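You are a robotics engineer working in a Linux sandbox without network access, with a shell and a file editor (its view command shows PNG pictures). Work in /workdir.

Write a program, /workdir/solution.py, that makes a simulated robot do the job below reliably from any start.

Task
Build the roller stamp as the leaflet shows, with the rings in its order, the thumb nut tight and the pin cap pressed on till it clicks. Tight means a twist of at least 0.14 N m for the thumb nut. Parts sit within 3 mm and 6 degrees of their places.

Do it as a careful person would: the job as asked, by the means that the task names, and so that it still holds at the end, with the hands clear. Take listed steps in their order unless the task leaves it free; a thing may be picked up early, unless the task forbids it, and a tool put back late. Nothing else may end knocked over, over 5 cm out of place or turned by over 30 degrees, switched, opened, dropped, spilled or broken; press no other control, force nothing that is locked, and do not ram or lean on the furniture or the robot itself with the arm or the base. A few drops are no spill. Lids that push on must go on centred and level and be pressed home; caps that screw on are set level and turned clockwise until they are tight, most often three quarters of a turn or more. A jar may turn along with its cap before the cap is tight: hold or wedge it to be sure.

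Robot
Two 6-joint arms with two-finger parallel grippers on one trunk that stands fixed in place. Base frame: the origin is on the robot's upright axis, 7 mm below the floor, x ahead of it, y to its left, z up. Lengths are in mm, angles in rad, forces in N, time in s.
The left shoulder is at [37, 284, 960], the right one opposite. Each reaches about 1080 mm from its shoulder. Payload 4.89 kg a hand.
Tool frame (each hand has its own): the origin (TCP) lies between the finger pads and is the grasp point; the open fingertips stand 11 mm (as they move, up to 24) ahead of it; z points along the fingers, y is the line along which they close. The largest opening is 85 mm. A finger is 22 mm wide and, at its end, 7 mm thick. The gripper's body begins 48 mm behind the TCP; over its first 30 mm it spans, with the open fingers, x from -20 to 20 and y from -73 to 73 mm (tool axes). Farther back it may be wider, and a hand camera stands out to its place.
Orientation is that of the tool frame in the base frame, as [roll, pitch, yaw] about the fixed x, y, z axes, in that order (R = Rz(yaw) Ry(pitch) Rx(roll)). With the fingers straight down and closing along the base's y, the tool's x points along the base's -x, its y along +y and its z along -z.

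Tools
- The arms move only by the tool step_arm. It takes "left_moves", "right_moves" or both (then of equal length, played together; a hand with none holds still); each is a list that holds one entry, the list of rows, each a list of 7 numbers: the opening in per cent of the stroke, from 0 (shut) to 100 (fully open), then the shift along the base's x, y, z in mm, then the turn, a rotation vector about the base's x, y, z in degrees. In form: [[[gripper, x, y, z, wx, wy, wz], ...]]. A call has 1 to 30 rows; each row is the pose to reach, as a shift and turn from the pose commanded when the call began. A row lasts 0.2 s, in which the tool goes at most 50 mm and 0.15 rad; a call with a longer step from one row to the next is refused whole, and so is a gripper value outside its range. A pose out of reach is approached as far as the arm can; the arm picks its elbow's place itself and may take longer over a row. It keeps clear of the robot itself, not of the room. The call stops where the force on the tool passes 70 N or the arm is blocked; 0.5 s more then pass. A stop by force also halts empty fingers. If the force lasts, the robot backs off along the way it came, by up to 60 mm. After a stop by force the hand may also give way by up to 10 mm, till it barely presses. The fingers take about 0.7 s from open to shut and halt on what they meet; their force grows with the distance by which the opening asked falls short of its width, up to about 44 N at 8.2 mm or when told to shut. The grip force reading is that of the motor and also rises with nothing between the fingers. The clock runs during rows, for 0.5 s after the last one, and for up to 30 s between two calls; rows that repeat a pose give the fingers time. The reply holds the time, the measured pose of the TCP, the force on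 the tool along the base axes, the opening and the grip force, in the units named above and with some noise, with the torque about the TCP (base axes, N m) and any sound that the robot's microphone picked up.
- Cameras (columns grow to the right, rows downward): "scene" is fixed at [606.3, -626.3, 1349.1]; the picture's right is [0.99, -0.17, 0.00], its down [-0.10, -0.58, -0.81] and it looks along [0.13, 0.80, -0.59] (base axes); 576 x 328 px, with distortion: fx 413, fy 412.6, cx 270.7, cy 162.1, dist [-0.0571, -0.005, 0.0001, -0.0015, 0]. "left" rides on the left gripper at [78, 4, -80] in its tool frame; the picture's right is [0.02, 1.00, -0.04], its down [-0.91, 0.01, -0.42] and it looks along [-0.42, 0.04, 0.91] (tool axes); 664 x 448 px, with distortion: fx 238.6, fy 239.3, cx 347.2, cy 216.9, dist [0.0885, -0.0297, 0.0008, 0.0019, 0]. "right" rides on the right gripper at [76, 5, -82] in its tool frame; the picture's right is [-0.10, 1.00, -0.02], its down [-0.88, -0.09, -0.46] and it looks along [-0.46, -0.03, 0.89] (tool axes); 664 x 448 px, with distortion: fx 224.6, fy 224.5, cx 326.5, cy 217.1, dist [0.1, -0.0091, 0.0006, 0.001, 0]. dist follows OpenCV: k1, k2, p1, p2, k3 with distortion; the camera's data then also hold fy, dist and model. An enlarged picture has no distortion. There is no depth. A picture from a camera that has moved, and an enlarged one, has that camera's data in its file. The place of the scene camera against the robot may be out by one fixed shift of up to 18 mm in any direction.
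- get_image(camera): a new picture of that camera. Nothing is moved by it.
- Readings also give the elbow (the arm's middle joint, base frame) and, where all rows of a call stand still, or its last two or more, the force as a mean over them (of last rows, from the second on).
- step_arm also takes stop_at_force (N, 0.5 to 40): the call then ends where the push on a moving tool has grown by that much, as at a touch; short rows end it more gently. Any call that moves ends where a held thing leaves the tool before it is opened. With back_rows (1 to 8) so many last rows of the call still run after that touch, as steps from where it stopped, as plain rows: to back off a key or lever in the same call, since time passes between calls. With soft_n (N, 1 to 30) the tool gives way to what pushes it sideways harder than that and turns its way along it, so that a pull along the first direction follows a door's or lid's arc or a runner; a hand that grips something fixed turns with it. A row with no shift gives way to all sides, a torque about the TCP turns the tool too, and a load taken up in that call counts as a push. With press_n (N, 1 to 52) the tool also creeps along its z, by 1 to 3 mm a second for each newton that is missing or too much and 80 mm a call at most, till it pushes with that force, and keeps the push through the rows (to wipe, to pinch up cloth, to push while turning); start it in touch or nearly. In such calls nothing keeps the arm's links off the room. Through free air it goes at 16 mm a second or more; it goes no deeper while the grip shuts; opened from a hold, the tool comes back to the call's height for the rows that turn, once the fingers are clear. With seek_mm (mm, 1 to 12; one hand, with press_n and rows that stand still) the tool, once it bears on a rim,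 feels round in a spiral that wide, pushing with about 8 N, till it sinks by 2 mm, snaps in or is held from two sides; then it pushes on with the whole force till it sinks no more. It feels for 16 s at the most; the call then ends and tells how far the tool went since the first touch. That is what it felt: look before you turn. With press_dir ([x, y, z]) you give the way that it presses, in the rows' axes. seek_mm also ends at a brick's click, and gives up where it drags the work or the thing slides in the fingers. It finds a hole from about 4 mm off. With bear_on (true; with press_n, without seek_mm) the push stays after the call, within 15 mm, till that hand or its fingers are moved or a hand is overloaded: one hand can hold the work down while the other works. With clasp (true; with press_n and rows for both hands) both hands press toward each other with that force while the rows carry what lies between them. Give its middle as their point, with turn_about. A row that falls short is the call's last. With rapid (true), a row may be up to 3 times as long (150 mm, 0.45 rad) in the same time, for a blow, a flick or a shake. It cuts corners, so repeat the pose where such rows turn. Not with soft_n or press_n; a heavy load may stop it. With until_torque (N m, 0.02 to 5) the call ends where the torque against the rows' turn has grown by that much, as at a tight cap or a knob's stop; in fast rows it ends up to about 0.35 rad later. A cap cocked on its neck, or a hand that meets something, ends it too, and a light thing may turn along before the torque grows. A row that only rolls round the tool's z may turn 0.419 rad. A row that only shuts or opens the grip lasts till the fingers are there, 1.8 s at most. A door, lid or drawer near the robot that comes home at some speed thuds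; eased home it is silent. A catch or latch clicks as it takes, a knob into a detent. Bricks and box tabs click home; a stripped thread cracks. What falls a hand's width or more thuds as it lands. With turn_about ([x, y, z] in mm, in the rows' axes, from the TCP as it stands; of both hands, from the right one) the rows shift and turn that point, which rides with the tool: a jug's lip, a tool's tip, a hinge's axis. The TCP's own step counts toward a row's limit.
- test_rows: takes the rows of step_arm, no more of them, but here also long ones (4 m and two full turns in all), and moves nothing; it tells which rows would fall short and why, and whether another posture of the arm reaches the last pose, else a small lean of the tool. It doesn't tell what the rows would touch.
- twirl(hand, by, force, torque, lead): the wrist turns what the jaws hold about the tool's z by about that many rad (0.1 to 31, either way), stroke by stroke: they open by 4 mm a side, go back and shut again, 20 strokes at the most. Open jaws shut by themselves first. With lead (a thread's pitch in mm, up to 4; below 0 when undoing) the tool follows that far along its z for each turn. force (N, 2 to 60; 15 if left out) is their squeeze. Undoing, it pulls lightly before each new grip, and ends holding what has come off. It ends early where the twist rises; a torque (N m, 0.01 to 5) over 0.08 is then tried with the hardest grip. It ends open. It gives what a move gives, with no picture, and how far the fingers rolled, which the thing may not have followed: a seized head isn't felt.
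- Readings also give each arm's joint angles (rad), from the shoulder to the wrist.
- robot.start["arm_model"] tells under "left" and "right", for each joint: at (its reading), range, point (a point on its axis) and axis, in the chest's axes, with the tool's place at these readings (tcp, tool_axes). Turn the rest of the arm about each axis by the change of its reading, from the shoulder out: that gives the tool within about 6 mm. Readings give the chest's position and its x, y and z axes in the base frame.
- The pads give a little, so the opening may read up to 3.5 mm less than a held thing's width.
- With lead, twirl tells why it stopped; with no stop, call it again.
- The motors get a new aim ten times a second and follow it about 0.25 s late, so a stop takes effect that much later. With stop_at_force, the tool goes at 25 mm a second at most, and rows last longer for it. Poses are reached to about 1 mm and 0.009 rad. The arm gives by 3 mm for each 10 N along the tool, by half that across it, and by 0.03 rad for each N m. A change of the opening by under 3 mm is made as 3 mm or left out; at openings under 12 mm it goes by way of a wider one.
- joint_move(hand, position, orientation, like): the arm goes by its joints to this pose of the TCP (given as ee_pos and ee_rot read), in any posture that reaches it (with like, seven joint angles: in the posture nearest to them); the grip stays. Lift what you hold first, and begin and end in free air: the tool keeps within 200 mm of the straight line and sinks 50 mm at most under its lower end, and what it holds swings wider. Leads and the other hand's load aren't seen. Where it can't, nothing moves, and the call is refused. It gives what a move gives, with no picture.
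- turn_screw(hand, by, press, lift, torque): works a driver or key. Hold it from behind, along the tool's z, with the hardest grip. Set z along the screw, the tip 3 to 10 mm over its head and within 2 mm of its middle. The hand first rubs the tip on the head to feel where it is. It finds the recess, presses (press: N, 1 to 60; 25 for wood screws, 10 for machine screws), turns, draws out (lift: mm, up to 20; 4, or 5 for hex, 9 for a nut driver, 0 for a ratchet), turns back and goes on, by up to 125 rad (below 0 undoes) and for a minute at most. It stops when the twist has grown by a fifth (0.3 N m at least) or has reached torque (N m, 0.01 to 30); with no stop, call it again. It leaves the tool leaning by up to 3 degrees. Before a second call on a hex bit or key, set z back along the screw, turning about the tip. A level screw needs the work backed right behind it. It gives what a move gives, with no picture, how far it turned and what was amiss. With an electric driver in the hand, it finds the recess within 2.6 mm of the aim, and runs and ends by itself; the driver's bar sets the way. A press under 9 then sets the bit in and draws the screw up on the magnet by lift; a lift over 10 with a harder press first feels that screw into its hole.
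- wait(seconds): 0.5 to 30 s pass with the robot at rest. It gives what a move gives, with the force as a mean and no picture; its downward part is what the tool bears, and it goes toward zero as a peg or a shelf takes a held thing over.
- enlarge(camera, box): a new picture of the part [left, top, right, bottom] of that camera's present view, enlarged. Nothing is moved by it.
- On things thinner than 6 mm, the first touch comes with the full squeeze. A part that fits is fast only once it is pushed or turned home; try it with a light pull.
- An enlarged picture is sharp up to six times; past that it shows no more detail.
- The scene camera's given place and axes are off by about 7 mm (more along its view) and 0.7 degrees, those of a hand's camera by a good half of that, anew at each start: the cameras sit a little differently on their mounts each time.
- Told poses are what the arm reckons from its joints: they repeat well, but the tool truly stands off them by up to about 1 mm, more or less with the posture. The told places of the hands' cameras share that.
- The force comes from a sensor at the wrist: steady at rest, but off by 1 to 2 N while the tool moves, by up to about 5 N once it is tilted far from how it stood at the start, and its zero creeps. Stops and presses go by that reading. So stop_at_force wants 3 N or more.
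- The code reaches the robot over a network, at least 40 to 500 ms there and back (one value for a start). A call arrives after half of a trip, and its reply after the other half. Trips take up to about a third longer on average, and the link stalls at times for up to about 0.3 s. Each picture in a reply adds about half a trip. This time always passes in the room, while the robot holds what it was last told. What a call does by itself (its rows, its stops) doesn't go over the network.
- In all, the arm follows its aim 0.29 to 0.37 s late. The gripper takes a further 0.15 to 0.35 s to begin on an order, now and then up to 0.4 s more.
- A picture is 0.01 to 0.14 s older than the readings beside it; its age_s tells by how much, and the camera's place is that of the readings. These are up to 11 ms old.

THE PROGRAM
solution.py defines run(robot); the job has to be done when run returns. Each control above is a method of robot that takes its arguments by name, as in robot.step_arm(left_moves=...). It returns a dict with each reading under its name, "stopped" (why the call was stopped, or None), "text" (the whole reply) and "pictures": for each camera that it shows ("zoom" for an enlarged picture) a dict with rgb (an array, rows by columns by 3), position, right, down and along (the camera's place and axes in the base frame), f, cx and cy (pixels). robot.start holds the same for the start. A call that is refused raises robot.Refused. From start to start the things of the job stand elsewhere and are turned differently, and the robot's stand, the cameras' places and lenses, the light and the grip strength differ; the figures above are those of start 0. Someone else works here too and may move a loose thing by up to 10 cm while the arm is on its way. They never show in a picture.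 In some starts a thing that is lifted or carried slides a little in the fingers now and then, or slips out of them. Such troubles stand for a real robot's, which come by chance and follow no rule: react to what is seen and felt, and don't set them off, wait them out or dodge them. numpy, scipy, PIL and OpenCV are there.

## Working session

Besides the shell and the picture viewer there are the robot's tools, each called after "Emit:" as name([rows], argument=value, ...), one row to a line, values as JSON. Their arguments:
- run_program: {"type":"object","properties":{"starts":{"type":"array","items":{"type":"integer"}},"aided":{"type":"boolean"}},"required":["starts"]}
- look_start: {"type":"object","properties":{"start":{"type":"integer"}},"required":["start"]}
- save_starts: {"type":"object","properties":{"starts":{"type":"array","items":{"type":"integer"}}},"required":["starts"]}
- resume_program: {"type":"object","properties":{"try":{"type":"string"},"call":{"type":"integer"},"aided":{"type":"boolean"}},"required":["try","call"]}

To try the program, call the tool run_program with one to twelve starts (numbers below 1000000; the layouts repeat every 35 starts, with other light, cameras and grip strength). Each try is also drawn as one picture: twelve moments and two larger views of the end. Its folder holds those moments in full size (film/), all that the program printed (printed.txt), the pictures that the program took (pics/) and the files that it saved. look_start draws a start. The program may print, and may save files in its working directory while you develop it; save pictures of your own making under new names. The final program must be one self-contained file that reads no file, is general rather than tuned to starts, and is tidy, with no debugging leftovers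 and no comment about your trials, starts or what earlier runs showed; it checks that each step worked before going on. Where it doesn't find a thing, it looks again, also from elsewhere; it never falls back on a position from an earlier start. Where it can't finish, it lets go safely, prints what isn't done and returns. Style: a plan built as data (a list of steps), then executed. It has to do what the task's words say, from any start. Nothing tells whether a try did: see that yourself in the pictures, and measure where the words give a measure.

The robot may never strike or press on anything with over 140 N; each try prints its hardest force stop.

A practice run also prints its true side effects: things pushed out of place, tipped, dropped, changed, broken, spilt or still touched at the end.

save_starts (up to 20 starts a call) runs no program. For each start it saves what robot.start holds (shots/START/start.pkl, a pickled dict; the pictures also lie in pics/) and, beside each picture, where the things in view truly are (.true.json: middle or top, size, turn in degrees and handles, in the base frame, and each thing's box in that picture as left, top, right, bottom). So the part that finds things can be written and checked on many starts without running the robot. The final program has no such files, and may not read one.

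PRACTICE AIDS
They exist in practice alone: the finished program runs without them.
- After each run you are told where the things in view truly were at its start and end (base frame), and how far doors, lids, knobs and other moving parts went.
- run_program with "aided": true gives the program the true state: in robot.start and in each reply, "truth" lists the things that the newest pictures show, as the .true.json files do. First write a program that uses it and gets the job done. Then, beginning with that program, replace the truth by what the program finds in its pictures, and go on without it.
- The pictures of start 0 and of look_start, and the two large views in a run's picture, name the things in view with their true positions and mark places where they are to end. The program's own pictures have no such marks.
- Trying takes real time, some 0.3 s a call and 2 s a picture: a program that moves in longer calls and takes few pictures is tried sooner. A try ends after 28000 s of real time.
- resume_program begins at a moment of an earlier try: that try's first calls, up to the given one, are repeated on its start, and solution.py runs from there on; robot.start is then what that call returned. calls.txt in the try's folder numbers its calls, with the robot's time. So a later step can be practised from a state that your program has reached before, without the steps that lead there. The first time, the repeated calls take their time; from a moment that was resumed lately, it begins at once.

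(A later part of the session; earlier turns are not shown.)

```bash
cd /workdir && sed -n 900,1420p solution.py
```

```text
def neighbours(things, spot, radius=200.0):
    return [thing for thing in things if np.linalg.norm(thing.position - spot) < radius]


def sightings(views, kind, table, scale, others=(), slack=(5, 5, 1, 0, 0, 10)):
    """Scored matches for an upright part in the survey's views."""
    scored = []
    for thing in likely_places(views, kind, table, scale):
        near = neighbours(others, thing.position, 140)
        if likeness(views, thing, kind.colour, near) > 0.25:
            for reach in (7.0, 4.0):
                thing = refine(views, thing, slack, near, reach)
            scored.append((likeness(views, thing, kind.colour, near) * support(views, thing, near), thing))
    return sorted(scored, key=lambda entry: -entry[0])


def overlap(one, other):
    """Whether the middle of either thing lies over or under the other."""
    return any(a.hides((b.middle - 200 * UP)[None], b.middle + 200 * UP, 2.0)[0] for a, b in ((one, other), (other, one)))


def find_parts(views, kinds, table, scale, others=()):
    """The parts that stand upright on the table; where two fit one spot, the better match takes it."""
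    scored = [(score, name, thing) for name, kind in kinds.items()
              for score, thing in sightings(views, kind, table, scale, others)]
    found = {}
    for score, name, thing in sorted(scored, key=lambda entry: -entry[0]):
        if score > 0.25 and name not in found and not any(overlap(thing, other) for other in (*others, *found.values())):
            found[name] = thing
    return found


def clutter_heights(views, table, things):
    """How high everything but these things may rise in each cell, and which cells lie on the table.

    A point is empty if some view shows the bare top behind it.
    """
    bare = []
    for view in views:
        labels, _ = ndimage.label(ndimage.binary_opening(view.colours["table"]))
        broad = (labels > 0) & (np.bincount(labels.ravel())[labels] > 1500)
        bare.append(broad | (view.silhouette(things, 3) & view.colours["open"]))
    heights = np.full(GRID.shape[:2], LEVELS[-1])
    for level in LEVELS[:24]:
        open_cells = heights > level
        points = GRID[open_cells] + (table + level) * UP
        empty = np.any([marked(view, mask, points) for view, mask in zip(views, bare)], axis=0)
        heights[open_cells] = np.where(empty, level, LEVELS[-1])
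    heights = ndimage.grey_opening(ndimage.grey_closing(heights, size=5), size=2)
    labels, _ = ndimage.label(heights == 0)
    top = labels == 1 + np.bincount(labels.ravel(), minlength=2)[1:].argmax()
    hull = cv2.fillConvexPoly(np.zeros(top.shape, np.uint8), cv2.convexHull(np.argwhere(top)[:, ::-1]), 1) > 0
    heights = np.minimum(heights, np.maximum(102, 2.5 * CELL * ndimage.distance_transform_edt(~top)))
    heights[np.cumsum(ndimage.binary_erosion(hull, iterations=2, border_value=1), axis=0) == 0] = 0
    return heights, hull


# ------------------------------------------------------------------ parts that have gone astray


def coloured_space(views, points, colour, masked):
    """For each point, how well the views agree that it has this colour; they have no say where they show a masked thing."""
    votes, voters = 0.0, 0.0
    for view in views:
        shown = view.colours["open"] & ~view.silhouette(masked, 1)
        votes = votes + marked(view, shown * view.colours[colour] * view.shades.get(colour, 1.0), points)
        voters = voters + marked(view, shown, points)
    return (votes / np.maximum(voters, 2)) ** 2


def lumps(points, filled, credible, size, count=4):
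    """The points at which a credible lump of this size is filled, the clearest first."""
    blur = size / 4 / (points[1, 1, 1] - points[0, 0, 0])
    near, wide, believed = (ndimage.gaussian_filter(volume, sigma, mode="constant")
                            for volume, sigma in ((filled, blur), (filled, 2 * blur), (credible, blur)))
    weights = (near - wide) * np.maximum(believed / (near + 1e-6) - 0.4, 0)
    peaks = map(tuple, np.argwhere((weights == ndimage.maximum_filter(weights, 7)) & (weights > 0)))
    return [points[peak] for peak in sorted(peaks, key=lambda peak: -weights[peak])[:count]]


def all_ways_up(kind):
    """Turns that point a part's axis in directions spread evenly over the sphere, or over its upper half."""
    for index, height in enumerate(np.arange(1, -0.1 if kind.reversible else -1, -0.005)):
        yield turn(np.degrees(np.arccos(height)) * spin(137.5 * index)[:, 0])


def collides(thing, table, others):
    """Whether the thing would have to lie partly inside the table or inside one of the others."""
    points = thing.middle + 0.8 * (thing.surface - thing.middle)
    return thing.corners[:, 2].min() < table - 4 or any(other.contains(points).mean() > 0.15 for other in others)


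def any_way_up(enlarged, views, kind, thing, table, others):
    """Fits a part that may lie in any way to enlarged views and the survey's views; gives a score and the fit."""
    like = functools.partial(likeness, views, colour=kind.colour, others=others)
    turned, starts = [thing.centred(thing.middle, axes) for axes in all_ways_up(kind)], []
    for view in enlarged:
        placed = placements(view, turned, 0.3 * thing.size + 4, thing.size / 40)
        along_sight = np.outer(np.linspace(-0.2, 0.3, 9) * thing.size, unit(thing.middle - view.eye))
        for start in sorted(placed[:40], key=like)[-3:] + placed[:4]:
            starts.append(max((start.at(shifted(start.pose, shift)) for shift in along_sight), key=like))
    starts += [] if kind.reversible else [start.reversed() for start in starts]
    fits = [(0.0, 0.0, thing)]
    for start in starts:
        fit = refine(enlarged + views, start, (4, 4, 4, 10, 10, 10), others, reach=thing.size / 16)
        coloured = like(fit)
        fit = search(enlarged[0], fit, 1.0, range(0, kind.period + 1, 5), others)
        fit = refine(enlarged, fit, (4, 4, 4, 5, 5, 5), others, reach=1.0)
        if coloured > 0.3 and not collides(fit, table, others):
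            shown = np.mean([support([view], fit, others) for view in enlarged])
            count = sum(len(expected_edges(view, fit, others).points) for view in enlarged)
            fit = fit.reversed() if kind.reversible and fit.tilt > 90 else fit
            fits.append(((shown - 0.4) * np.sqrt(coloured * count), shown * np.sqrt(coloured), fit.settled(table, 3.0)))
    return max(fits, key=lambda entry: entry[0])[1:]


# ------------------------------------------------------------------------- reading the leaflet


def printed_spots(views, colour, table):
    """The place and breadth of each patch of this colour that two views show well above the table."""
    patches = []
    for view in views:
        mask = ndimage.binary_closing(view.colours[colour], np.ones((5, 5)))
        _, _, stats, middles = cv2.connectedComponentsWithStats(mask.astype(np.uint8))
        patches.append([(view.rays(middle)[0], area) for middle, area in zip(middles[1:], stats[1:, 4]) if area > 15])
    spots, eyes = [], np.array([view.eye for view in views])
    for (ray, area), (other_ray, other_area) in itertools.product(*patches):
        depths = np.linalg.lstsq(np.column_stack([ray, -other_ray]), eyes[1] - eyes[0], rcond=None)[0]
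        ends = eyes + depths[:, None] * [ray, other_ray]
        point = ends.mean(0)
        breadths = np.sqrt([area, other_area]) / [view.pixels_per_mm(point) for view in views]
        if depths.min() > 100 and np.linalg.norm(ends[0] - ends[1]) < 8 and point[2] > table + 60:
            spots.append((point, breadths.min()))
    return sorted(spots, key=lambda spot: -spot[1])[:6]


def ring_order(views, table):
    """The rings' colours from the first to the last, or None.

    The leaflet has four panels a row, so the rings' panels, 3 to 6, end its first row and begin its second.
    """
    spots = {colour: printed_spots(views, colour, table) for colour in RING_COLOURS}
    best_breadth, best = 0.0, None
    for order in itertools.permutations(RING_COLOURS):
        for chosen in itertools.product(*(spots[colour] for colour in order)):
            (third, fourth, fifth, sixth), breadths = zip(*chosen)
            across = fourth - third
            pitch = np.linalg.norm(across)
            if min(breadths) <= best_breadth or np.linalg.norm(sixth - fifth - across) > 0.15 * pitch:
                continue
            down = sixth + across - third
            if (across[1] < -0.8 * pitch and down[2] < -0.5 * pitch and np.linalg.norm(down) < 1.3 * pitch
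                    and abs(down @ across) < 0.25 * pitch ** 2):
                best_breadth, best = min(breadths), order
    return best


# ---------------------------------------------------------------------- room to grip and to move

HOVER = 55.0  # above a grasp or a seat, for looking
SURE_HOLD = 1.5  # how far the fingertips should at least reach past the point by which a part is held
OPEN_BY, EASE_BY, SQUEEZE = 20.0, 8.0, 9.0  # openings against a part's width: to take it, to let go, to hold it


class Terrain:
    """How high things rise over the table, as they are and grown by wider and wider margins."""

    def __init__(self, clutter, table, things, failures):
        heights, self.failures = clutter + table, failures
        for thing in things:
            points = thing.surface
            np.maximum.at(heights, cells_of(points), points[:, 2])
        self.layers = np.array([ndimage.maximum_filter(heights, size) for size in (1, 3, 5, 9)])

    def depths(self, points):
        """How deep the points sink into each layer."""
        return np.maximum((self.layers[(slice(None), *cells_of(points))] - points[:, 2]).max(1), 0)

    def crowding(self, points):
        """0 for points that are well clear, up to about 100 for points inside something."""
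        return np.tanh(self.depths(points) / 15) @ (60, 25, 10, 5)

    def failures_at(self, pose):
        """How often a grasp has failed at about this pose."""
        changes = [inverse(failure) @ pose for failure in self.failures]
        return sum(np.linalg.norm(change[:3, 3]) < 15 and np.linalg.norm(turn_vector(change[:3, :3])) < 25 for change in changes)


def tool_directions(kind, thing, tilts):
    """The tool's axes with which the pads close level on the part."""
    for closing in kind.faces @ thing.pose[:3, :3].T:
        if abs(closing[2]) <= min(np.pi / len(kind.faces), 0.5):
            yield from (tool_axes(heading(closing) - 90, tilt) for tilt in tilts)


def grasp_on(kind, thing, axes, final_up):
    """The tool's pose on a part: deep, but with the fingertips clear of the table as the part lies and as it is to lie.

    `final_up` is the direction in the part's frame that is to point up.
    """
    offsets, depths = np.mgrid[-4:4.1:0.5, kind.depth * thing.scale:-4:-0.25].reshape(2, -1)

    def lack_of_room(up):
        sideways, _, forward = up @ thing.pose[:3, :3].T @ axes
        height = (kind.hold @ up - (kind.shape.corners @ up).min()) * thing.scale
        return np.maximum(1.8 - height + offsets * sideways + 9 * abs(sideways) - depths * forward, 0)

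    best = np.argmin(50 * lack_of_room(thing.pose[2, :3]) + lack_of_room(final_up)
                     + 5 * np.maximum(SURE_HOLD - depths, 0) - 0.3 * depths + 0.05 * abs(offsets))
    point = (offsets[best], 0, fingertip(kind.width * thing.scale) - depths[best])
    return pose_of(thing.world(kind.hold) - axes @ point, axes)


def awkwardness(terrain, hand, pose, opening):
    """What speaks against putting the hand at this pose; infinite where it can't be done."""
    lean = np.linalg.norm(swing(-UP, pose[:3, 2]))
    if lean > 65 or abs(pose[2, 1]) > 0.1 or not hand.reaches(pose, shifted(pose, 100 * UP)):
        return np.inf
    stretch, roll = hand.posture(pose)
    strain = lean / 8 + abs(roll) / 50 + max(stretch - 700, 0) / 40
    return terrain.crowding(hand.bulk(pose, opening)) + 40 * terrain.failures_at(pose) + strain


def grasp_cost(terrain, hand, kind, thing, grasp):
    """As awkwardness, and more for a shallow hold or for one at which the camera would not see the part."""
    hold, width = thing.world(kind.hold), kind.width * thing.scale
    depth = fingertip(width) - apply(inverse(grasp), hold)[2]
    sight = np.linspace((grasp @ hand.mount)[:3, 3] + HOVER * UP, hold, 40)[:-3]
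    hidden = terrain.depths(sight)[0] > 0
    return awkwardness(terrain, hand, grasp, width + OPEN_BY) + 15 * max(SURE_HOLD - depth, 0) + 20 * hidden


@dataclass
class Transfer:
    cost: float
    hand: Hand
    kind: Kind
    thing: Thing
    grasp: np.ndarray  # the tool's pose where it takes the part
    release: np.ndarray  # and where it lets go
    final_up: np.ndarray


def best_transfer(terrain, hands, kind, thing, targets, tilts=(0,), worst=60.0):
    """The easiest way to take a part to one of the targets, or None; each target comes with a cost, cheapest first."""
    best, options = None, None
    for cost, target in itertools.takewhile(lambda entry: entry[0] < worst, targets):
        if options is None:
            grasps = [grasp_on(kind, thing, axes, target[2, :3]) for axes in tool_directions(kind, thing, tilts)]
            options = [(grasp_cost(terrain, hand, kind, thing, grasp), hand, grasp) for hand in hands for grasp in grasps]
        for taking, hand, grasp in options:
            if cost + taking < worst:
                release = target @ inverse(thing.pose) @ grasp
                total = cost + taking + awkwardness(terrain, hand, release, kind.width * thing.scale + EASE_BY)
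                if total < worst:
                    worst, best = total, Transfer(total, hand, kind, thing, grasp, release, target[2, :3])
    return best


# ------------------------------------------------------------------------------- the workbench

LEVEL = 0.01  # the tilt of what is known to stand flat on the table
GLIMPSED, SEEN, CLEARLY_SEEN = 0.4, 0.5, 0.68  # shares of a part's edges that show


def surroundings(points, margin):
    return (np.reshape(points, (-1, 1, 3)) + margin * box((-1, 1), (-1, 1), (0,))).reshape(-1, 3)


class Bench:
    """Both hands, and what is known of the table and the parts."""

    def __init__(self, robot):
        self.hands = [Hand(robot, side) for side in ("left", "right")]
        self.kinds = dict(KINDS)  # the handle's grows with what is put on it
        self.loose = {}  # name: thing; a part that is neither here nor mounted is in a hand or astray
        self.mounted = {}  # name: pose on the handle
        self.taken = None  # the name of the part last taken, and the tool's pose then
        self.failures = []  # the tool's poses at grasps that came to nothing
        self.order = None  # the rings' colours
        self.table, self.scale = None, 1.0
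        self.top, self.clutter = None, None  # maps of the table and of what else stands on it
        self.first_views, self.first_places = None, None
        self.rounds = collections.Counter()

    def others(self, *names):
        return [thing for name, thing in self.loose.items() if name not in names]

    def terrain(self, *without):
        return Terrain(self.clutter, self.table, self.others(*without), self.failures)

    def width(self, name):
        return KINDS[name].width * self.scale

    def partner(self, hand):
        return next(other for other in self.hands if other is not hand)

    def nearest_hand(self, point):
        return min(self.hands, key=lambda hand: np.linalg.norm(hand.pose[:3, 3] - point))

    def on_handle(self, name):
        """The bare handle or a part on it."""
        return Thing(KINDS[name].shape, self.loose["handle"].pose @ self.mounted.get(name, np.eye(4)), self.scale)

    def stamp_without(self, name):
        return [self.on_handle(other) for other in ("handle", *self.mounted) if other != name]

    def note_mounted(self, name, post, height, yaw):
        handle, shape = self.loose["handle"], handle_shape()
        self.mounted[name] = pose_of(self.scale * np.array([post, 0, height]), spin(yaw - handle.yaw))
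        for other, pose in self.mounted.items():
            shape.add(KINDS[other].shape, pose_of(pose[:3, 3] / self.scale, pose[:3, :3]))
        self.kinds["handle"] = replace(KINDS["handle"], shape=shape, colour="mixed")
        self.loose["handle"] = replace(handle, shape=shape)

    def aside(self, purpose):
        """A shift that is different each time that one looks again for the same purpose."""
        count = self.rounds[purpose]
        self.rounds[purpose] += 1
        return 35 * (count > 0) * spin(130 * count)[:, 0]


# getting about


def park(hand):
    """Takes a hand up and to its own side."""
    goal = pose_of(hand.shoulder + (480, -30 * hand.sign, 70), tool_axes())
    hand.move(at_height(hand.pose, max(hand.pose[2, 3], goal[2, 3] - 130)), within=10.0)
    hand.move(goal, within=10.0)


def travel(bench, hand, goal):
    """Goes over whatever stands in the way, with the other hand out of it; a load is carried low as far as it can be."""
    def go(pose, height):
        hand.move(at_height(hand.pose, max(height, hand.pose[2, 3])))
        hand.move(at_height(pose, height), stride=25.0 if hand.load else 40.0)

    park(bench.partner(hand))
    terrain, way = bench.terrain(), [hand.pose, *hand.way(goal, stride=10.0)]
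    heights = np.full(len(way), min(hand.pose[2, 3] + 18, goal[2, 3]))
    for index, pose in enumerate(way):
        points = hand.bulk(pose, hand.opening)
        if hand.load:
            points = np.vstack([points, apply(pose, hand.load.surface)])
        heights[index:] += terrain.depths(points + (heights[index] - pose[2, 3] - 12) * UP)[-1]
    top = max(heights[-1], goal[2, 3])
    last_low = np.argmax((top - heights) * np.arange(len(way)))
    if hand.load and last_low:
        go(way[last_low], heights[last_low])
    go(goal, top)
    if terrain.depths(points)[1] > 0 and hand.lower(top - goal[2, 3], force=5):
        raise Setback(f"something is in the way of the {hand.side} hand")
    hand.move(goal)


# looking over the table


def look_from(hand, place, tilt=0.0):
    """A view from a place on the left, or from its mirror image for the right hand."""
    hand.move(pose_of(place * (1, hand.sign, 1), tool_axes(0, tilt)), within=10.0)
    return sort_colours(hand.look())


def overview(bench, purpose):
    views, places = [], [(660, 290, 210), (815, 230, 210), (730, 50, 210)] + bench.aside(purpose) + bench.table * UP
    for hand in bench.hands:
        park(bench.partner(hand))
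        park(hand)
        hand.set_grip(STROKE)
        views += [look_from(hand, place) for place in places]
    return views


def survey_table(bench):
    """Sets up the cameras, and finds the table's height, the kit's size and the parts."""
    views, aside = [], bench.aside("table")
    for hand in bench.hands:
        hand.set_grip(STROKE)
        views.append(look_from(hand, (680, 200, hand.shoulder[2] + 80) + aside))
        if calibrate(hand) < 0.75:
            raise Setback(f"the {hand.side} camera does not show its fingers clearly")
    bench.table = rough_table_height(views)
    views = overview(bench, "parts")
    rings = [thing for colour in RING_COLOURS for score, thing in
             sightings(views, KINDS[colour + " ring"], bench.table, 1.0, slack=(5, 5, 15, 0, 0, 10, 10))[:1] if score > 0.4]
    if len(rings) < 2:
        raise Setback("the rings are not to be seen")
    bench.table, bench.scale = np.median([(ring.position[2], ring.scale) for ring in rings], axis=0)
    bench.loose = find_parts(views, KINDS, bench.table, bench.scale)
    bench.clutter, bench.top = clutter_heights(views, bench.table, bench.others())
    bench.first_views, bench.first_places = views, dict(bench.loose)


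def read_leaflet(bench):
    views, place = [], (750, 80, bench.table + 320) + bench.aside("leaflet")
    for hand in reversed(bench.hands):
        park(bench.partner(hand))
        views.append(look_from(hand, place, tilt=48))
        park(hand)
    bench.order = ring_order(views, bench.table)
    if not bench.order:
        raise Setback("the leaflet can't be read")


def inspect(bench, views, name, spot):
    """Goes back to the two views that show a spot best, and enlarges it; gives a score and the part as it lies there."""
    thing = Thing(KINDS[name].shape, np.eye(4), bench.scale).centred(spot, np.eye(3))
    others = neighbours(bench.others(name), spot)

    def drawback(view):
        hidden = [other.hides(thing.surface, view.eye, 0.0) for other in others]
        hidden.append(~marked(view, view.colours["open"], thing.surface))
        return abs(np.linalg.norm(swing(UP, view.eye - spot)) - 28) + 60 * np.any(hidden, axis=0).mean()

    views, enlarged = sorted(views, key=drawback)[:4], []
    for view in views[:2]:
        park(bench.partner(view.hand))
        view.hand.move(view.tool, within=10.0)
        enlarged.append(view.hand.look_at(surroundings(thing.corners, thing.size / 2)))
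    return any_way_up(enlarged, views, KINDS[name], thing, bench.table, others)


def stray_spots(bench, views, name):
    """Where a part may have gone: lumps of its colour that are new and rest on something, and then the posts."""
    colour, size = KINDS[name].colour, Thing(KINDS[name].shape, np.eye(4), bench.scale).size
    known = {**bench.loose, **{other: bench.on_handle(other) for other in bench.mounted}}
    points = GRID[:, :, None] + (bench.table + 4 + LEVELS[:17, None]) * UP
    filled = coloured_space(views, points, colour, [thing for other, thing in known.items() if KINDS[other].colour == colour])
    before = ndimage.maximum_filter(coloured_space(bench.first_views, points, colour, bench.first_places.values()), 3)
    ground = ndimage.maximum_filter(bench.terrain().layers[0], int(size / CELL)) * bench.top
    new = np.maximum(filled - 1.5 * before, 0) if name in bench.first_places else filled
    credible = new * (points[..., 2] < ground[..., None] + size + 6)
    return [*lumps(points, filled, credible, size), *bench.loose["handle"].world(box(POST_TOP, (0,), (70, 45, 20)))]


def find_stray(bench, views, name):
    """Looks closer at each spot where the part may be, till it shows beyond doubt; else the best match counts."""
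    best, terrain = 0.4, bench.terrain()
    for spot in stray_spots(bench, views, name):
        score, thing = inspect(bench, views, name, spot)
        if score > best and bench.top[cells_of(thing.middle)] and terrain.depths(thing.surface - 7 * UP)[1] > 0:
            best, bench.loose[name] = score, thing
        if best > 0.56:
            return


def find(bench, name):
    """Where a part is; if it has gone astray, the whole table is looked over anew."""
    def still_there(other):
        return likeness(views, bench.loose[other], bench.kinds[other].colour, bench.others(other), unseen=1.0) > 0.25

    if name not in bench.loose:
        views = overview(bench, name)
        if "handle" not in bench.loose or not still_there("handle"):
            bench.loose.pop("handle", None)
            for handle in find_parts(views, {"handle": bench.kinds["handle"]}, bench.table, bench.scale).values():
                bench.loose["handle"] = refine(views, handle, (5, 5, 10, 5, 5, 5), reach=4.0).settled(bench.table, 4.0)
        bench.loose = {other: thing for other, thing in bench.loose.items() if still_there(other)}
        if "handle" in bench.loose and name != "handle":
            find_stray(bench, views, name)
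        bench.clutter, bench.top = clutter_heights(views, bench.table, bench.others())
    if name not in bench.loose:
        raise Setback(f"the {name} is not to be seen")
    return bench.loose[name]


# looking from close by


def look_closely(bench, hand, name, earlier=()):
    """Brings a loose part's pose up to date from where the hand is, together with earlier views; gives the view."""
    thing, kind = bench.loose.pop(name), bench.kinds[name]
    others = neighbours(bench.others(), thing.position)
    view = hand.look_at(surroundings(thing.corners, 10))
    slack, span = (3, 3, 3, 4, 4, 5), {0: 0, 60: 30, 360: 10}[kind.period]
    if thing.tilt < LEVEL:
        slack, thing = (3, 3, 0.7, 0, 0, 5), thing.at(at_height(thing.pose, bench.table))
    starts = [thing, search(view, thing, 10, np.arange(-span, span + 1, 2), others)]
    thing, _ = best_fit([view, *earlier], starts, slack, others)
    if support([view], thing, others) < (GLIMPSED if name == "handle" else SEEN):
        raise Setback(f"the {name} is no longer where it was")
    bench.loose[name] = thing
    return view


def fit_on_stamp(view, thing, yaws, slack, others):
    """Fits a thing whose place is known to within a few mm; gives the fit and its support."""
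    starts = [thing.at(shifted(thing.pose, rise * UP)) for rise in (-1.5, 0, 1.5)]
    return best_fit([view], starts + [search(view, start, 2.0, yaws, others) for start in starts], slack, others, reach=1.0)


def look_at_mounted(bench, hand, name, points=None, yaws=(0,), slack=(1, 1, 0.5, 0, 0, 3)):
    """The bare handle or a part on it, as an enlarged picture shows it."""
    thing = bench.on_handle(name)
    view = hand.look_at(surroundings(thing.corners if points is None else thing.world(points), 6))
    thing, shown = fit_on_stamp(view, thing, yaws, slack, bench.stamp_without(name))
    if shown < GLIMPSED:
        raise Setback(f"the {name} does not show clearly")
    return thing


def look_at_load(hand):
    """Brings the pose of the part in the fingers up to date, for it may have slid."""
    thing = hand.load
    view = hand.look_at(surroundings(apply(hand.pose, thing.corners), 8)).in_tool_frame()
    starts = [thing.at(shifted(thing.pose, slide)) for slide in box((0, -3, 3), (0,), (-3, 0, 3, 6))]
    thing, shown = best_fit([view], starts, (2, 0.3, 2, 0, 2, 2), reach=1.5)
    if shown < SEEN:
        raise Setback("the part does not sit properly in the fingers")
    hand.load = thing


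# ------------------------------------------------------------------------------ handling parts

EASY_REACH = 835.0  # from the shoulder, with the fingers straight down
UPRIGHT = 6.0  # the greatest tilt at which a part is taken straight to its seat
TILTS = (0, -10, 10, -20, 20, -30, 30, -40, 40, -50, -60)
```

```bash
cd /workdir && sed -n 1410,1840p solution.py
```

```text
    thing, shown = best_fit([view], starts, (2, 0.3, 2, 0, 2, 2), reach=1.5)
    if shown < SEEN:
        raise Setback("the part does not sit properly in the fingers")
    hand.load = thing


# ------------------------------------------------------------------------------ handling parts

EASY_REACH = 835.0  # from the shoulder, with the fingers straight down
UPRIGHT = 6.0  # the greatest tilt at which a part is taken straight to its seat
TILTS = (0, -10, 10, -20, 20, -30, 30, -40, 40, -50, -60)


def squared_up(kind, thing):
    """A part in the tool frame, after the pads have pushed it to their middle and turned it flat against them."""
    normal = max(kind.faces @ thing.pose[:3, :3].T, key=lambda normal: normal[1])
    turned = thing.at(pose_of(axes=turn(swing(normal, (0, 1, 0))) @ thing.pose[:3, :3]))
    return thing.at(shifted(turned.pose, thing.world(kind.hold) * (1, 0, 1) - turned.world(kind.hold)))


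def pick_up(bench, name, transfer):
    hand, kind, closing = transfer.hand, transfer.kind, transfer.grasp[:3, 1]
    width, tilt = kind.width * bench.scale, -swing(-UP, transfer.grasp[:3, 2]) @ closing

    def grasp():
        axes = max(tool_directions(kind, bench.loose[name], [tilt]), key=lambda axes: axes[:, 1] @ closing,
                   default=transfer.grasp[:3, :3])
        return grasp_on(kind, bench.loose[name], axes, transfer.final_up)

    bench.loose[name] = transfer.thing
    bench.failures.append(transfer.grasp)
    hand.set_grip(width + OPEN_BY)
    travel(bench, hand, shifted(transfer.grasp, HOVER * UP))
    from_above = look_closely(bench, hand, name)
    hand.move(shifted(grasp(), HOVER * UP), within=1.0)
    if hand.lower(hand.pose[2, 3] - grasp()[2, 3], force=5) and hand.pose[2, 3] > grasp()[2, 3] + 4:
        del bench.loose[name]
        raise Setback(f"something is in the way of taking the {name}")
    look_closely(bench, hand, name, [from_above])
    hand.move(grasp(), FINE)
    hand.set_grip(width - SQUEEZE)
    thing = bench.loose.pop(name)
    if abs(hand.opening - width) > 4:
        raise Setback(f"the fingers did not close on the {name}")
    hand.load = squared_up(kind, thing.at(inverse(hand.pose) @ thing.pose))
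    hand.clicked, bench.taken = False, (name, hand.pose)
    bench.failures.pop()


def let_go(hand):
    hand.load = None
    hand.set_grip(hand.opening + EASE_BY)


def put_down(bench, hand, name, release):
    travel(bench, hand, shifted(release, 15 * UP))
    hand.lower(25, force=4, stride=1.0)
    bench.loose[name] = hand.load.at(hand.pose @ hand.load.pose).settled(bench.table, 15.0)
    let_go(hand)
    hand.move(shifted(hand.pose, 40 * UP))


def free_places(bench, name, turns, cost):
    """Poses on the bare table for a part, in each of the turns; they come with their costs, cheapest first."""
    thing, places = bench.loose[name], []
    room = CELL * ndimage.distance_transform_edt((bench.terrain(name).layers[0] < bench.table + 1) & bench.top)
    spots = GRID[::5, ::5][room[::5, ::5] > 20] + bench.table * UP
    for axes in turns:
        turned = thing.at(pose_of(axes=axes))
        gaps = room[cells_of(spots[:, None] + turned.surface[::7])].min(1)
        costs = cost(spots, axes) + 250 / np.clip(gaps, 1, 45) + np.linalg.norm(spots - thing.position, axis=1) / 30
        lift = -turned.corners[:, 2].min() * UP
        places += [(costs[index], pose_of(spots[index] + lift, axes)) for index in np.argsort(costs)[:80] if gaps[index] > 8]
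    return sorted(places, key=lambda place: place[0])


def relocate(bench, name, ways):
    """Moves a part in the easiest of the ways: each is how to hold it, how it lies, and the places for it."""
    terrain, transfer = bench.terrain(name), None
    for kind, thing, places in ways:
        transfer = best_transfer(terrain, bench.hands, kind, thing, places, TILTS, transfer.cost if transfer else 300) or transfer
    if not transfer:
        del bench.loose[name]
        raise Setback(f"there is no way to take the {name}")
    pick_up(bench, name, transfer)
    left = transfer.hand.load.at(transfer.release @ transfer.hand.load.pose).settled(bench.table, 8.0)
    put_down(bench, transfer.hand, name, left.pose @ inverse(transfer.hand.load.pose))


def lay_ready(bench, name, reluctance):
    """Sets a part down free, within easy reach, and to one side of where both hands work.

    It is stood upright, or laid on its side if it was upside down.  Where that costs more than
    `reluctance` over just moving it, it is just moved.
    """
    thing, kind = bench.loose[name], KINDS[name]

    def places(up, surcharge=0):
        def cost(spots, axes):
            nearer, farther = np.sort([hand.distance(spots) - EASY_REACH for hand in bench.hands], axis=0)
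            return surcharge + np.maximum(nearer + 30, 0) / 2 + np.maximum(90 - farther, 0) / 5 + 5 * (1 + axes[0, 2])

        lying = turn(swing(up, UP)) if up[2] > -0.999 else FINGERS_DOWN
        return free_places(bench, name, [spin(yaw) @ lying for yaw in range(0, 360, 30)], cost)

    ways = [(kind, thing, places(up)) for up in (faces(6) if thing.tilt > 135 else [UP])]
    if thing.tilt > 60 and kind.reversible:
        ways.append((kind, thing.reversed(), places(UP)))
    if thing.tilt > UPRIGHT:
        ways += [(hold, thing, places(thing.pose[2, :3], reluctance)) for hold in (kind, kind.by_its_ends())]
    relocate(bench, name, ways)


def brace(bench, handle):
    """The hand that steadies the handle by its grip while the other one turns the nut, and its pose."""
    hand = max(bench.hands, key=lambda hand: -hand.sign * handle.pose[1, 0])
    return hand, grasp_on(replace(KINDS["handle"], hold=(-90, 0, 8)), handle, tool_axes(handle.yaw, 35), UP)


def unhandiness(bench, spots, axes):
    """How far the handle's posts would be out of easy reach, and how far its grip from pointing to one side."""
    posts = [spots + post * bench.scale * axes[:, 0] for post in POST_TOP]
    beyond = np.max([hand.distance(points) for hand in bench.hands for points in posts], axis=0) - EASY_REACH
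    return np.maximum(beyond, 0) + 2 * max(abs(abs(heading(axes[:, 0])) - 72) - 28, 0)


def place_handle(bench):
    """Sees to it that both hands can work on the handle where it lies; parts that leave it no room are moved first."""
    handle = find(bench, "handle")

    def workable(pose, tolerance):
        terrain = bench.terrain(*(name for name in KINDS if name not in ("ink roller", "pin cap")))
        return (unhandiness(bench, pose[:3, 3], pose[:3, :3]) < tolerance
                and awkwardness(terrain, *brace(bench, handle.at(pose)), bench.width("handle") + OPEN_BY) < tolerance + 5)

    def cost(spots, axes):
        return unhandiness(bench, spots, axes) + abs(wrap(heading(axes[:, 0]) - handle.yaw)) / 30

    def places():
        free = free_places(bench, "handle", [spin(yaw) for yaw in range(0, 360, 10)], cost)
        return (place for place in free if workable(place[1], 15))

    if handle.tilt < LEVEL and workable(handle.pose, 40 if bench.mounted else 20):
        return
    remoteness = {name: max(hand.distance(thing.position) for hand in bench.hands) for name, thing in bench.loose.items()}
    for name in sorted(remoteness, key=remoteness.get)[:5]:
        if name != "handle" and not any(places()):
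            lay_ready(bench, name, reluctance=0)
    relocate(bench, "handle", [(bench.kinds["handle"], handle, places())])
    look_closely(bench, bench.nearest_hand(bench.loose["handle"].position), "handle")


# ---------------------------------------------------------------------- putting the parts on


def lookout(bench, axes, post, hanging=25.0):
    """A pose from which the hand's camera sees the post, past what hangs so far below the TCP."""
    top = bench.loose["handle"].world((post, 0, POST_TOP[AXLE]))
    return pose_of(top + (hanging + 18) * UP - 28 * axes[:, 0], axes)


def look_down_on(bench, post):
    """Brings the nearest hand over a post, and the handle's pose up to date."""
    hand = bench.nearest_hand(find(bench, "handle").position)
    travel(bench, hand, lookout(bench, tool_axes(heading(-hand.pose[:3, 0])), post))
    hand.set_grip(max(hand.grip, 45))
    look_closely(bench, hand, "handle")
    return hand


def seats(bench, name, post, height):
    """The poses in which a part may sit on its post."""
    spot = bench.loose["handle"].world((post, 0, height))
    yaws = bench.on_handle("hub").yaw + np.arange(0, 360, 60) if name.endswith("ring") else np.arange(0, 360, 15)
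    return [(0, pose_of(spot, spin(yaw))) for yaw in yaws]


def way_to_seat(bench, name, post, height):
    """How to take a part to its seat; one that lies too far, hemmed in or fallen over is first laid ready."""
    for reluctance in range(40, 160, 25):
        handle = find(bench, "handle")
        if handle.tilt > LEVEL or unhandiness(bench, handle.position, spin(90)) > 40:
            place_handle(bench)
        thing = find(bench, name)
        targets = seats(bench, name, post, height)
        transfer = thing.tilt < UPRIGHT and best_transfer(bench.terrain(name), bench.hands, KINDS[name], thing, targets)
        if transfer:
            return transfer
        lay_ready(bench, name, reluctance)
    raise Setback(f"there is no way to bring the {name} to its seat")


def aim(bench, hand, name, post, height):
    """The seat of the part in the hand, as that hand's own camera shows it."""
    look_closely(bench, hand, "handle")
    if name.endswith("ring"):
        hub = look_at_mounted(bench, hand, "hub", yaws=range(-30, 30, 2))
        bench.note_mounted("hub", AXLE, POST_FOOT, hub.yaw)
        spot = hub.world((0, 0, height - POST_FOOT))
    else:
        spot = look_at_mounted(bench, hand, "handle", box(POST_TOP, (0,), (40, POST_TOP[AXLE]))).world((post, 0, height))
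    look_at_load(hand)
    yaw = heading((hand.pose @ hand.load.pose)[:3, 0])
    return pose_of(spot, spin(yaw + wrap(hub.yaw - yaw, 60) if name.endswith("ring") else yaw))


def slide_on(hand, seat, drop, feel_for_hole):
    """Lowers the held part over its post with a light push; tells whether it came down to its seat."""
    def left_to_go():
        if not hand.grips:
            raise Setback("the part slipped out of the fingers")
        return (hand.pose @ hand.load.pose)[2, 3] - seat[2, 3]

    def sinks_home():
        before = np.inf
        while 1 < left_to_go() < before - 1:
            before = left_to_go()
            hand.press(6, 1.5 + before / 15)
        return left_to_go() < 3

    above = shifted(seat, (drop + 5) * UP) @ inverse(hand.load.pose)
    hand.move(at_height(above, hand.pose[2, 3]))
    hand.move(above, FINE, stride=15.0)
    if sinks_home():
        return True
    if feel_for_hole:
        hand.press(7, 0.6, seek_mm=3)
    else:
        hand.play([[0, 0, 0, 0, 0, 7 * np.sin(phase)] for phase in np.linspace(0, 2 * np.pi, 20)], press_n=5)
    return sinks_home()


def is_seated(bench, name, post, height):
    """Looks whether the part sits in its place, and notes it if so."""
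    hand, kind = look_down_on(bench, post), KINDS[name]
    seat = Thing(kind.shape, pose_of(bench.loose["handle"].world((post, 0, height))), bench.scale)
    view = hand.look_at(surroundings(seat.corners, 6))
    thing, shown = fit_on_stamp(view, seat, range(0, kind.period + 1, 4), (0.7, 0.7, 1.5, 2, 2, 3), bench.stamp_without(name))
    if shown < CLEARLY_SEEN or np.linalg.norm(thing.position - seat.position) > 3 or thing.tilt > 5:
        return False
    bench.note_mounted(name, post, height, thing.yaw)
    return True


def mount(bench, name, post, height):
    """Takes a part from the table and slides it down a post until its foot is at that height."""
    if name not in bench.loose and bench.taken and bench.taken[0] == name and is_seated(bench, name, post, height):
        return
    transfer = way_to_seat(bench, name, post, height)
    hand, axes = transfer.hand, tool_axes(heading(-transfer.release[:3, 0]))
    pick_up(bench, name, transfer)
    for attempt in range(3):
        travel(bench, hand, lookout(bench, axes, post, hand.load.position[2]))
        seat = aim(bench, hand, name, post, height)
        if slide_on(hand, seat, (POST_TOP[post] - height) * bench.scale, feel_for_hole=attempt > 0):
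            break
    else:
        raise Setback(f"the {name} does not slide on")
    let_go(hand)
    if not is_seated(bench, name, post, height):
        raise Setback(f"the {name} does not sit in its place")


def mount_ring(bench, index):
    mount(bench, bench.order[index] + " ring", AXLE, POST_FOOT + FLANGE_TOP + index * RING_HEIGHT)


# ----------------------------------------------------------------------------------- fastening

PITCH = 1.0
TIGHT, AIMED_TWIST = 0.14, 0.22  # N m
STROKE_TURN = 300.0


def steady_handle(bench):
    """One hand takes hold of the handle's grip, leaning away from the axle."""
    hand, grasp = brace(bench, bench.loose["handle"])
    travel(bench, hand, shifted(grasp, HOVER * UP))
    hand.set_grip(bench.width("handle") + OPEN_BY)
    look_closely(bench, hand, "handle")
    hand.move(shifted(brace(bench, bench.loose["handle"])[1], 30 * UP), FINE)
    if hand.lower(29, force=6):
        raise Setback("something is in the way of holding the handle")
    hand.set_grip(bench.width("handle") - SQUEEZE)
    if abs(hand.opening - bench.width("handle")) > 4:
        raise Setback("the fingers did not close on the handle")
    return hand


def take_nut(bench, hand):
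    """Winds the open hand back, and grips the nut where the camera shows it; gives the nut's height."""
    axes = tool_axes(hand.bearing(hand.pose) + STROKE_TURN / 2)
    hand.move(pose_of(hand.pose[:3, 3], axes))
    nut = look_at_mounted(bench, hand, "thumb nut", slack=(0.5, 0.5, 3))
    height = bench.loose["handle"].local(nut.position)[2]
    bench.note_mounted("thumb nut", AXLE, height, nut.yaw)
    hand.move(grasp_on(KINDS["thumb nut"], nut, axes, UP), FINE, stride=10.0)
    hand.set_grip(bench.width("thumb nut") - SQUEEZE)
    if not hand.grips:
        raise Setback("the fingers did not close on the thumb nut")
    return height


def run_down(hand):
    """One quick clockwise stroke; tells whether the nut met resistance."""
    rows = [[0, 0, -PITCH * angle / 360, 0, 0, -angle] for angle in np.linspace(0, STROKE_TURN, 31)[1:]]
    return bool(hand.play(rows, until_torque=0.08)["stopped"])


def twist_home(hand):
    """Turns on in small steps, reading the twist at rest after each; gives the greatest."""
    readings = [hand.twist]
    while len(readings) < 30 and max(readings) - readings[0] < AIMED_TWIST:
        hand.play([[0, 0, 0, 0, 0, -3]] * 3)
        readings.append(hand.twist)
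    return max(readings)


def tighten_nut(bench):
    """Screws the nut down with one hand while the other keeps the handle from turning along."""
    place_handle(bench)
    holder = steady_handle(bench)
    hand = bench.partner(holder)
    above = pose_of(bench.on_handle("thumb nut").position + 60 * UP, tool_axes())
    hand.set_grip(bench.width("thumb nut") + OPEN_BY)
    hand.move(at_height(above, above[2, 3] + 60))
    hand.move(above)
    look_closely(bench, hand, "handle")
    snug, twist = False, 0.0
    for _ in range(18):
        height = take_nut(bench, hand)
        strained = twist_home(hand) if snug else None
        snug = not snug and run_down(hand)
        hand.set_grip(bench.width("thumb nut") + 12)
        if strained is not None:
            twist = strained - hand.twist
            if twist > TIGHT + 0.015:
                break
    hand.move(above)
    park(hand)
    let_go(holder)
    park(holder)
    if twist < TIGHT or height > NUT_SEAT + 2.5:
        raise Setback("the thumb nut is not tight")
    print(f"The thumb nut took a twist of {twist:.2f} N m.")


def press_cap(bench):
    """Presses on the cap with the shut fingertips, a little harder each time, till it clicks."""
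    hand = look_down_on(bench, PIN)
    if not hand.clicked:
        cap = look_at_mounted(bench, hand, "pin cap")
        above = pose_of((*cap.position[:2], cap.corners[:, 2].max() + fingertip(0) + 4), tool_axes(heading(-hand.pose[:3, 0])))
        hand.set_grip(0)
        hand.move(at_height(above, hand.pose[2, 3]))
        hand.move(above, FINE, stride=10.0)
        for force in range(4, 53, 6):
            if not hand.clicked:
                hand.press(force, 2)
        hand.move(shifted(above, 15 * UP))
        look_down_on(bench, PIN)
    look_at_mounted(bench, hand, "pin cap")
    if not hand.clicked:
        raise Setback("the pin cap did not click")


# ------------------------------------------------------------------------------------ the plan


def clear_hands(bench):
    """Puts back what a hand still carries, to be looked for anew, lets go of everything and takes both hands away."""
    for hand in sorted(bench.hands, key=lambda hand: -hand.pose[2, 3]):
        hand.rest()
        if hand.load and hand.grips:
            put_down(bench, hand, *bench.taken)
            del bench.loose[bench.taken[0]]
        if hand.load or hand.grips:
            let_go(hand)
        park(hand)


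@dataclass(frozen=True)
class Step:
    text: str
    action: Callable
    arguments: tuple = ()
    attempts: int = 8


PLAN = [
    Step("find the parts", survey_table, attempts=4),
    Step("read the order of the rings from the leaflet", read_leaflet, attempts=5),
    Step("lay the handle where both hands can work on it", place_handle),
    Step("put the hub on the axle", mount, ("hub", AXLE, POST_FOOT)),
    *(Step(f"put ring {index + 1} on the hub", mount_ring, (index,)) for index in range(len(RING_COLOURS))),
    Step("put the side disc on the axle", mount, ("side disc", AXLE, DISC_SEAT)),
    Step("set the thumb nut on the thread", mount, ("thumb nut", AXLE, THREAD_START)),
    Step("tighten the thumb nut", tighten_nut, attempts=4),
    Step("put the ink roller on the pin", mount, ("ink roller", PIN, POST_FOOT)),
    Step("set the pin cap on the pin", mount, ("pin cap", PIN, CAP_SEAT)),
    Step("press the pin cap on till it clicks", press_cap, attempts=3),
    Step("take the hands away", clear_hands, attempts=2),
]


def carry_out(step, bench, mishaps):
    """Tries a step until it has worked; after a setback the hands are cleared and it begins anew."""
    for _ in range(step.attempts):
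        try:
            step.action(bench, *step.arguments)
            return True
        except mishaps as mishap:
            print(f"Setback in the step '{step.text}': {mishap}.")
        for _ in range(3):
            try:
                clear_hands(bench)
                break
            except mishaps as mishap:
                print(f"Setback in clearing the hands: {mishap}.")
    return False


def run(robot):
    bench = Bench(robot)
    for number, step in enumerate(PLAN):
        if not carry_out(step, bench, (Setback, robot.Refused, ValueError, cv2.error)):
            print("Not done: " + "; ".join(left.text for left in PLAN[number:]) + ".")
            return
    print("The roller stamp is built, with its rings in the order " + ", ".join(bench.order) + ".")
```

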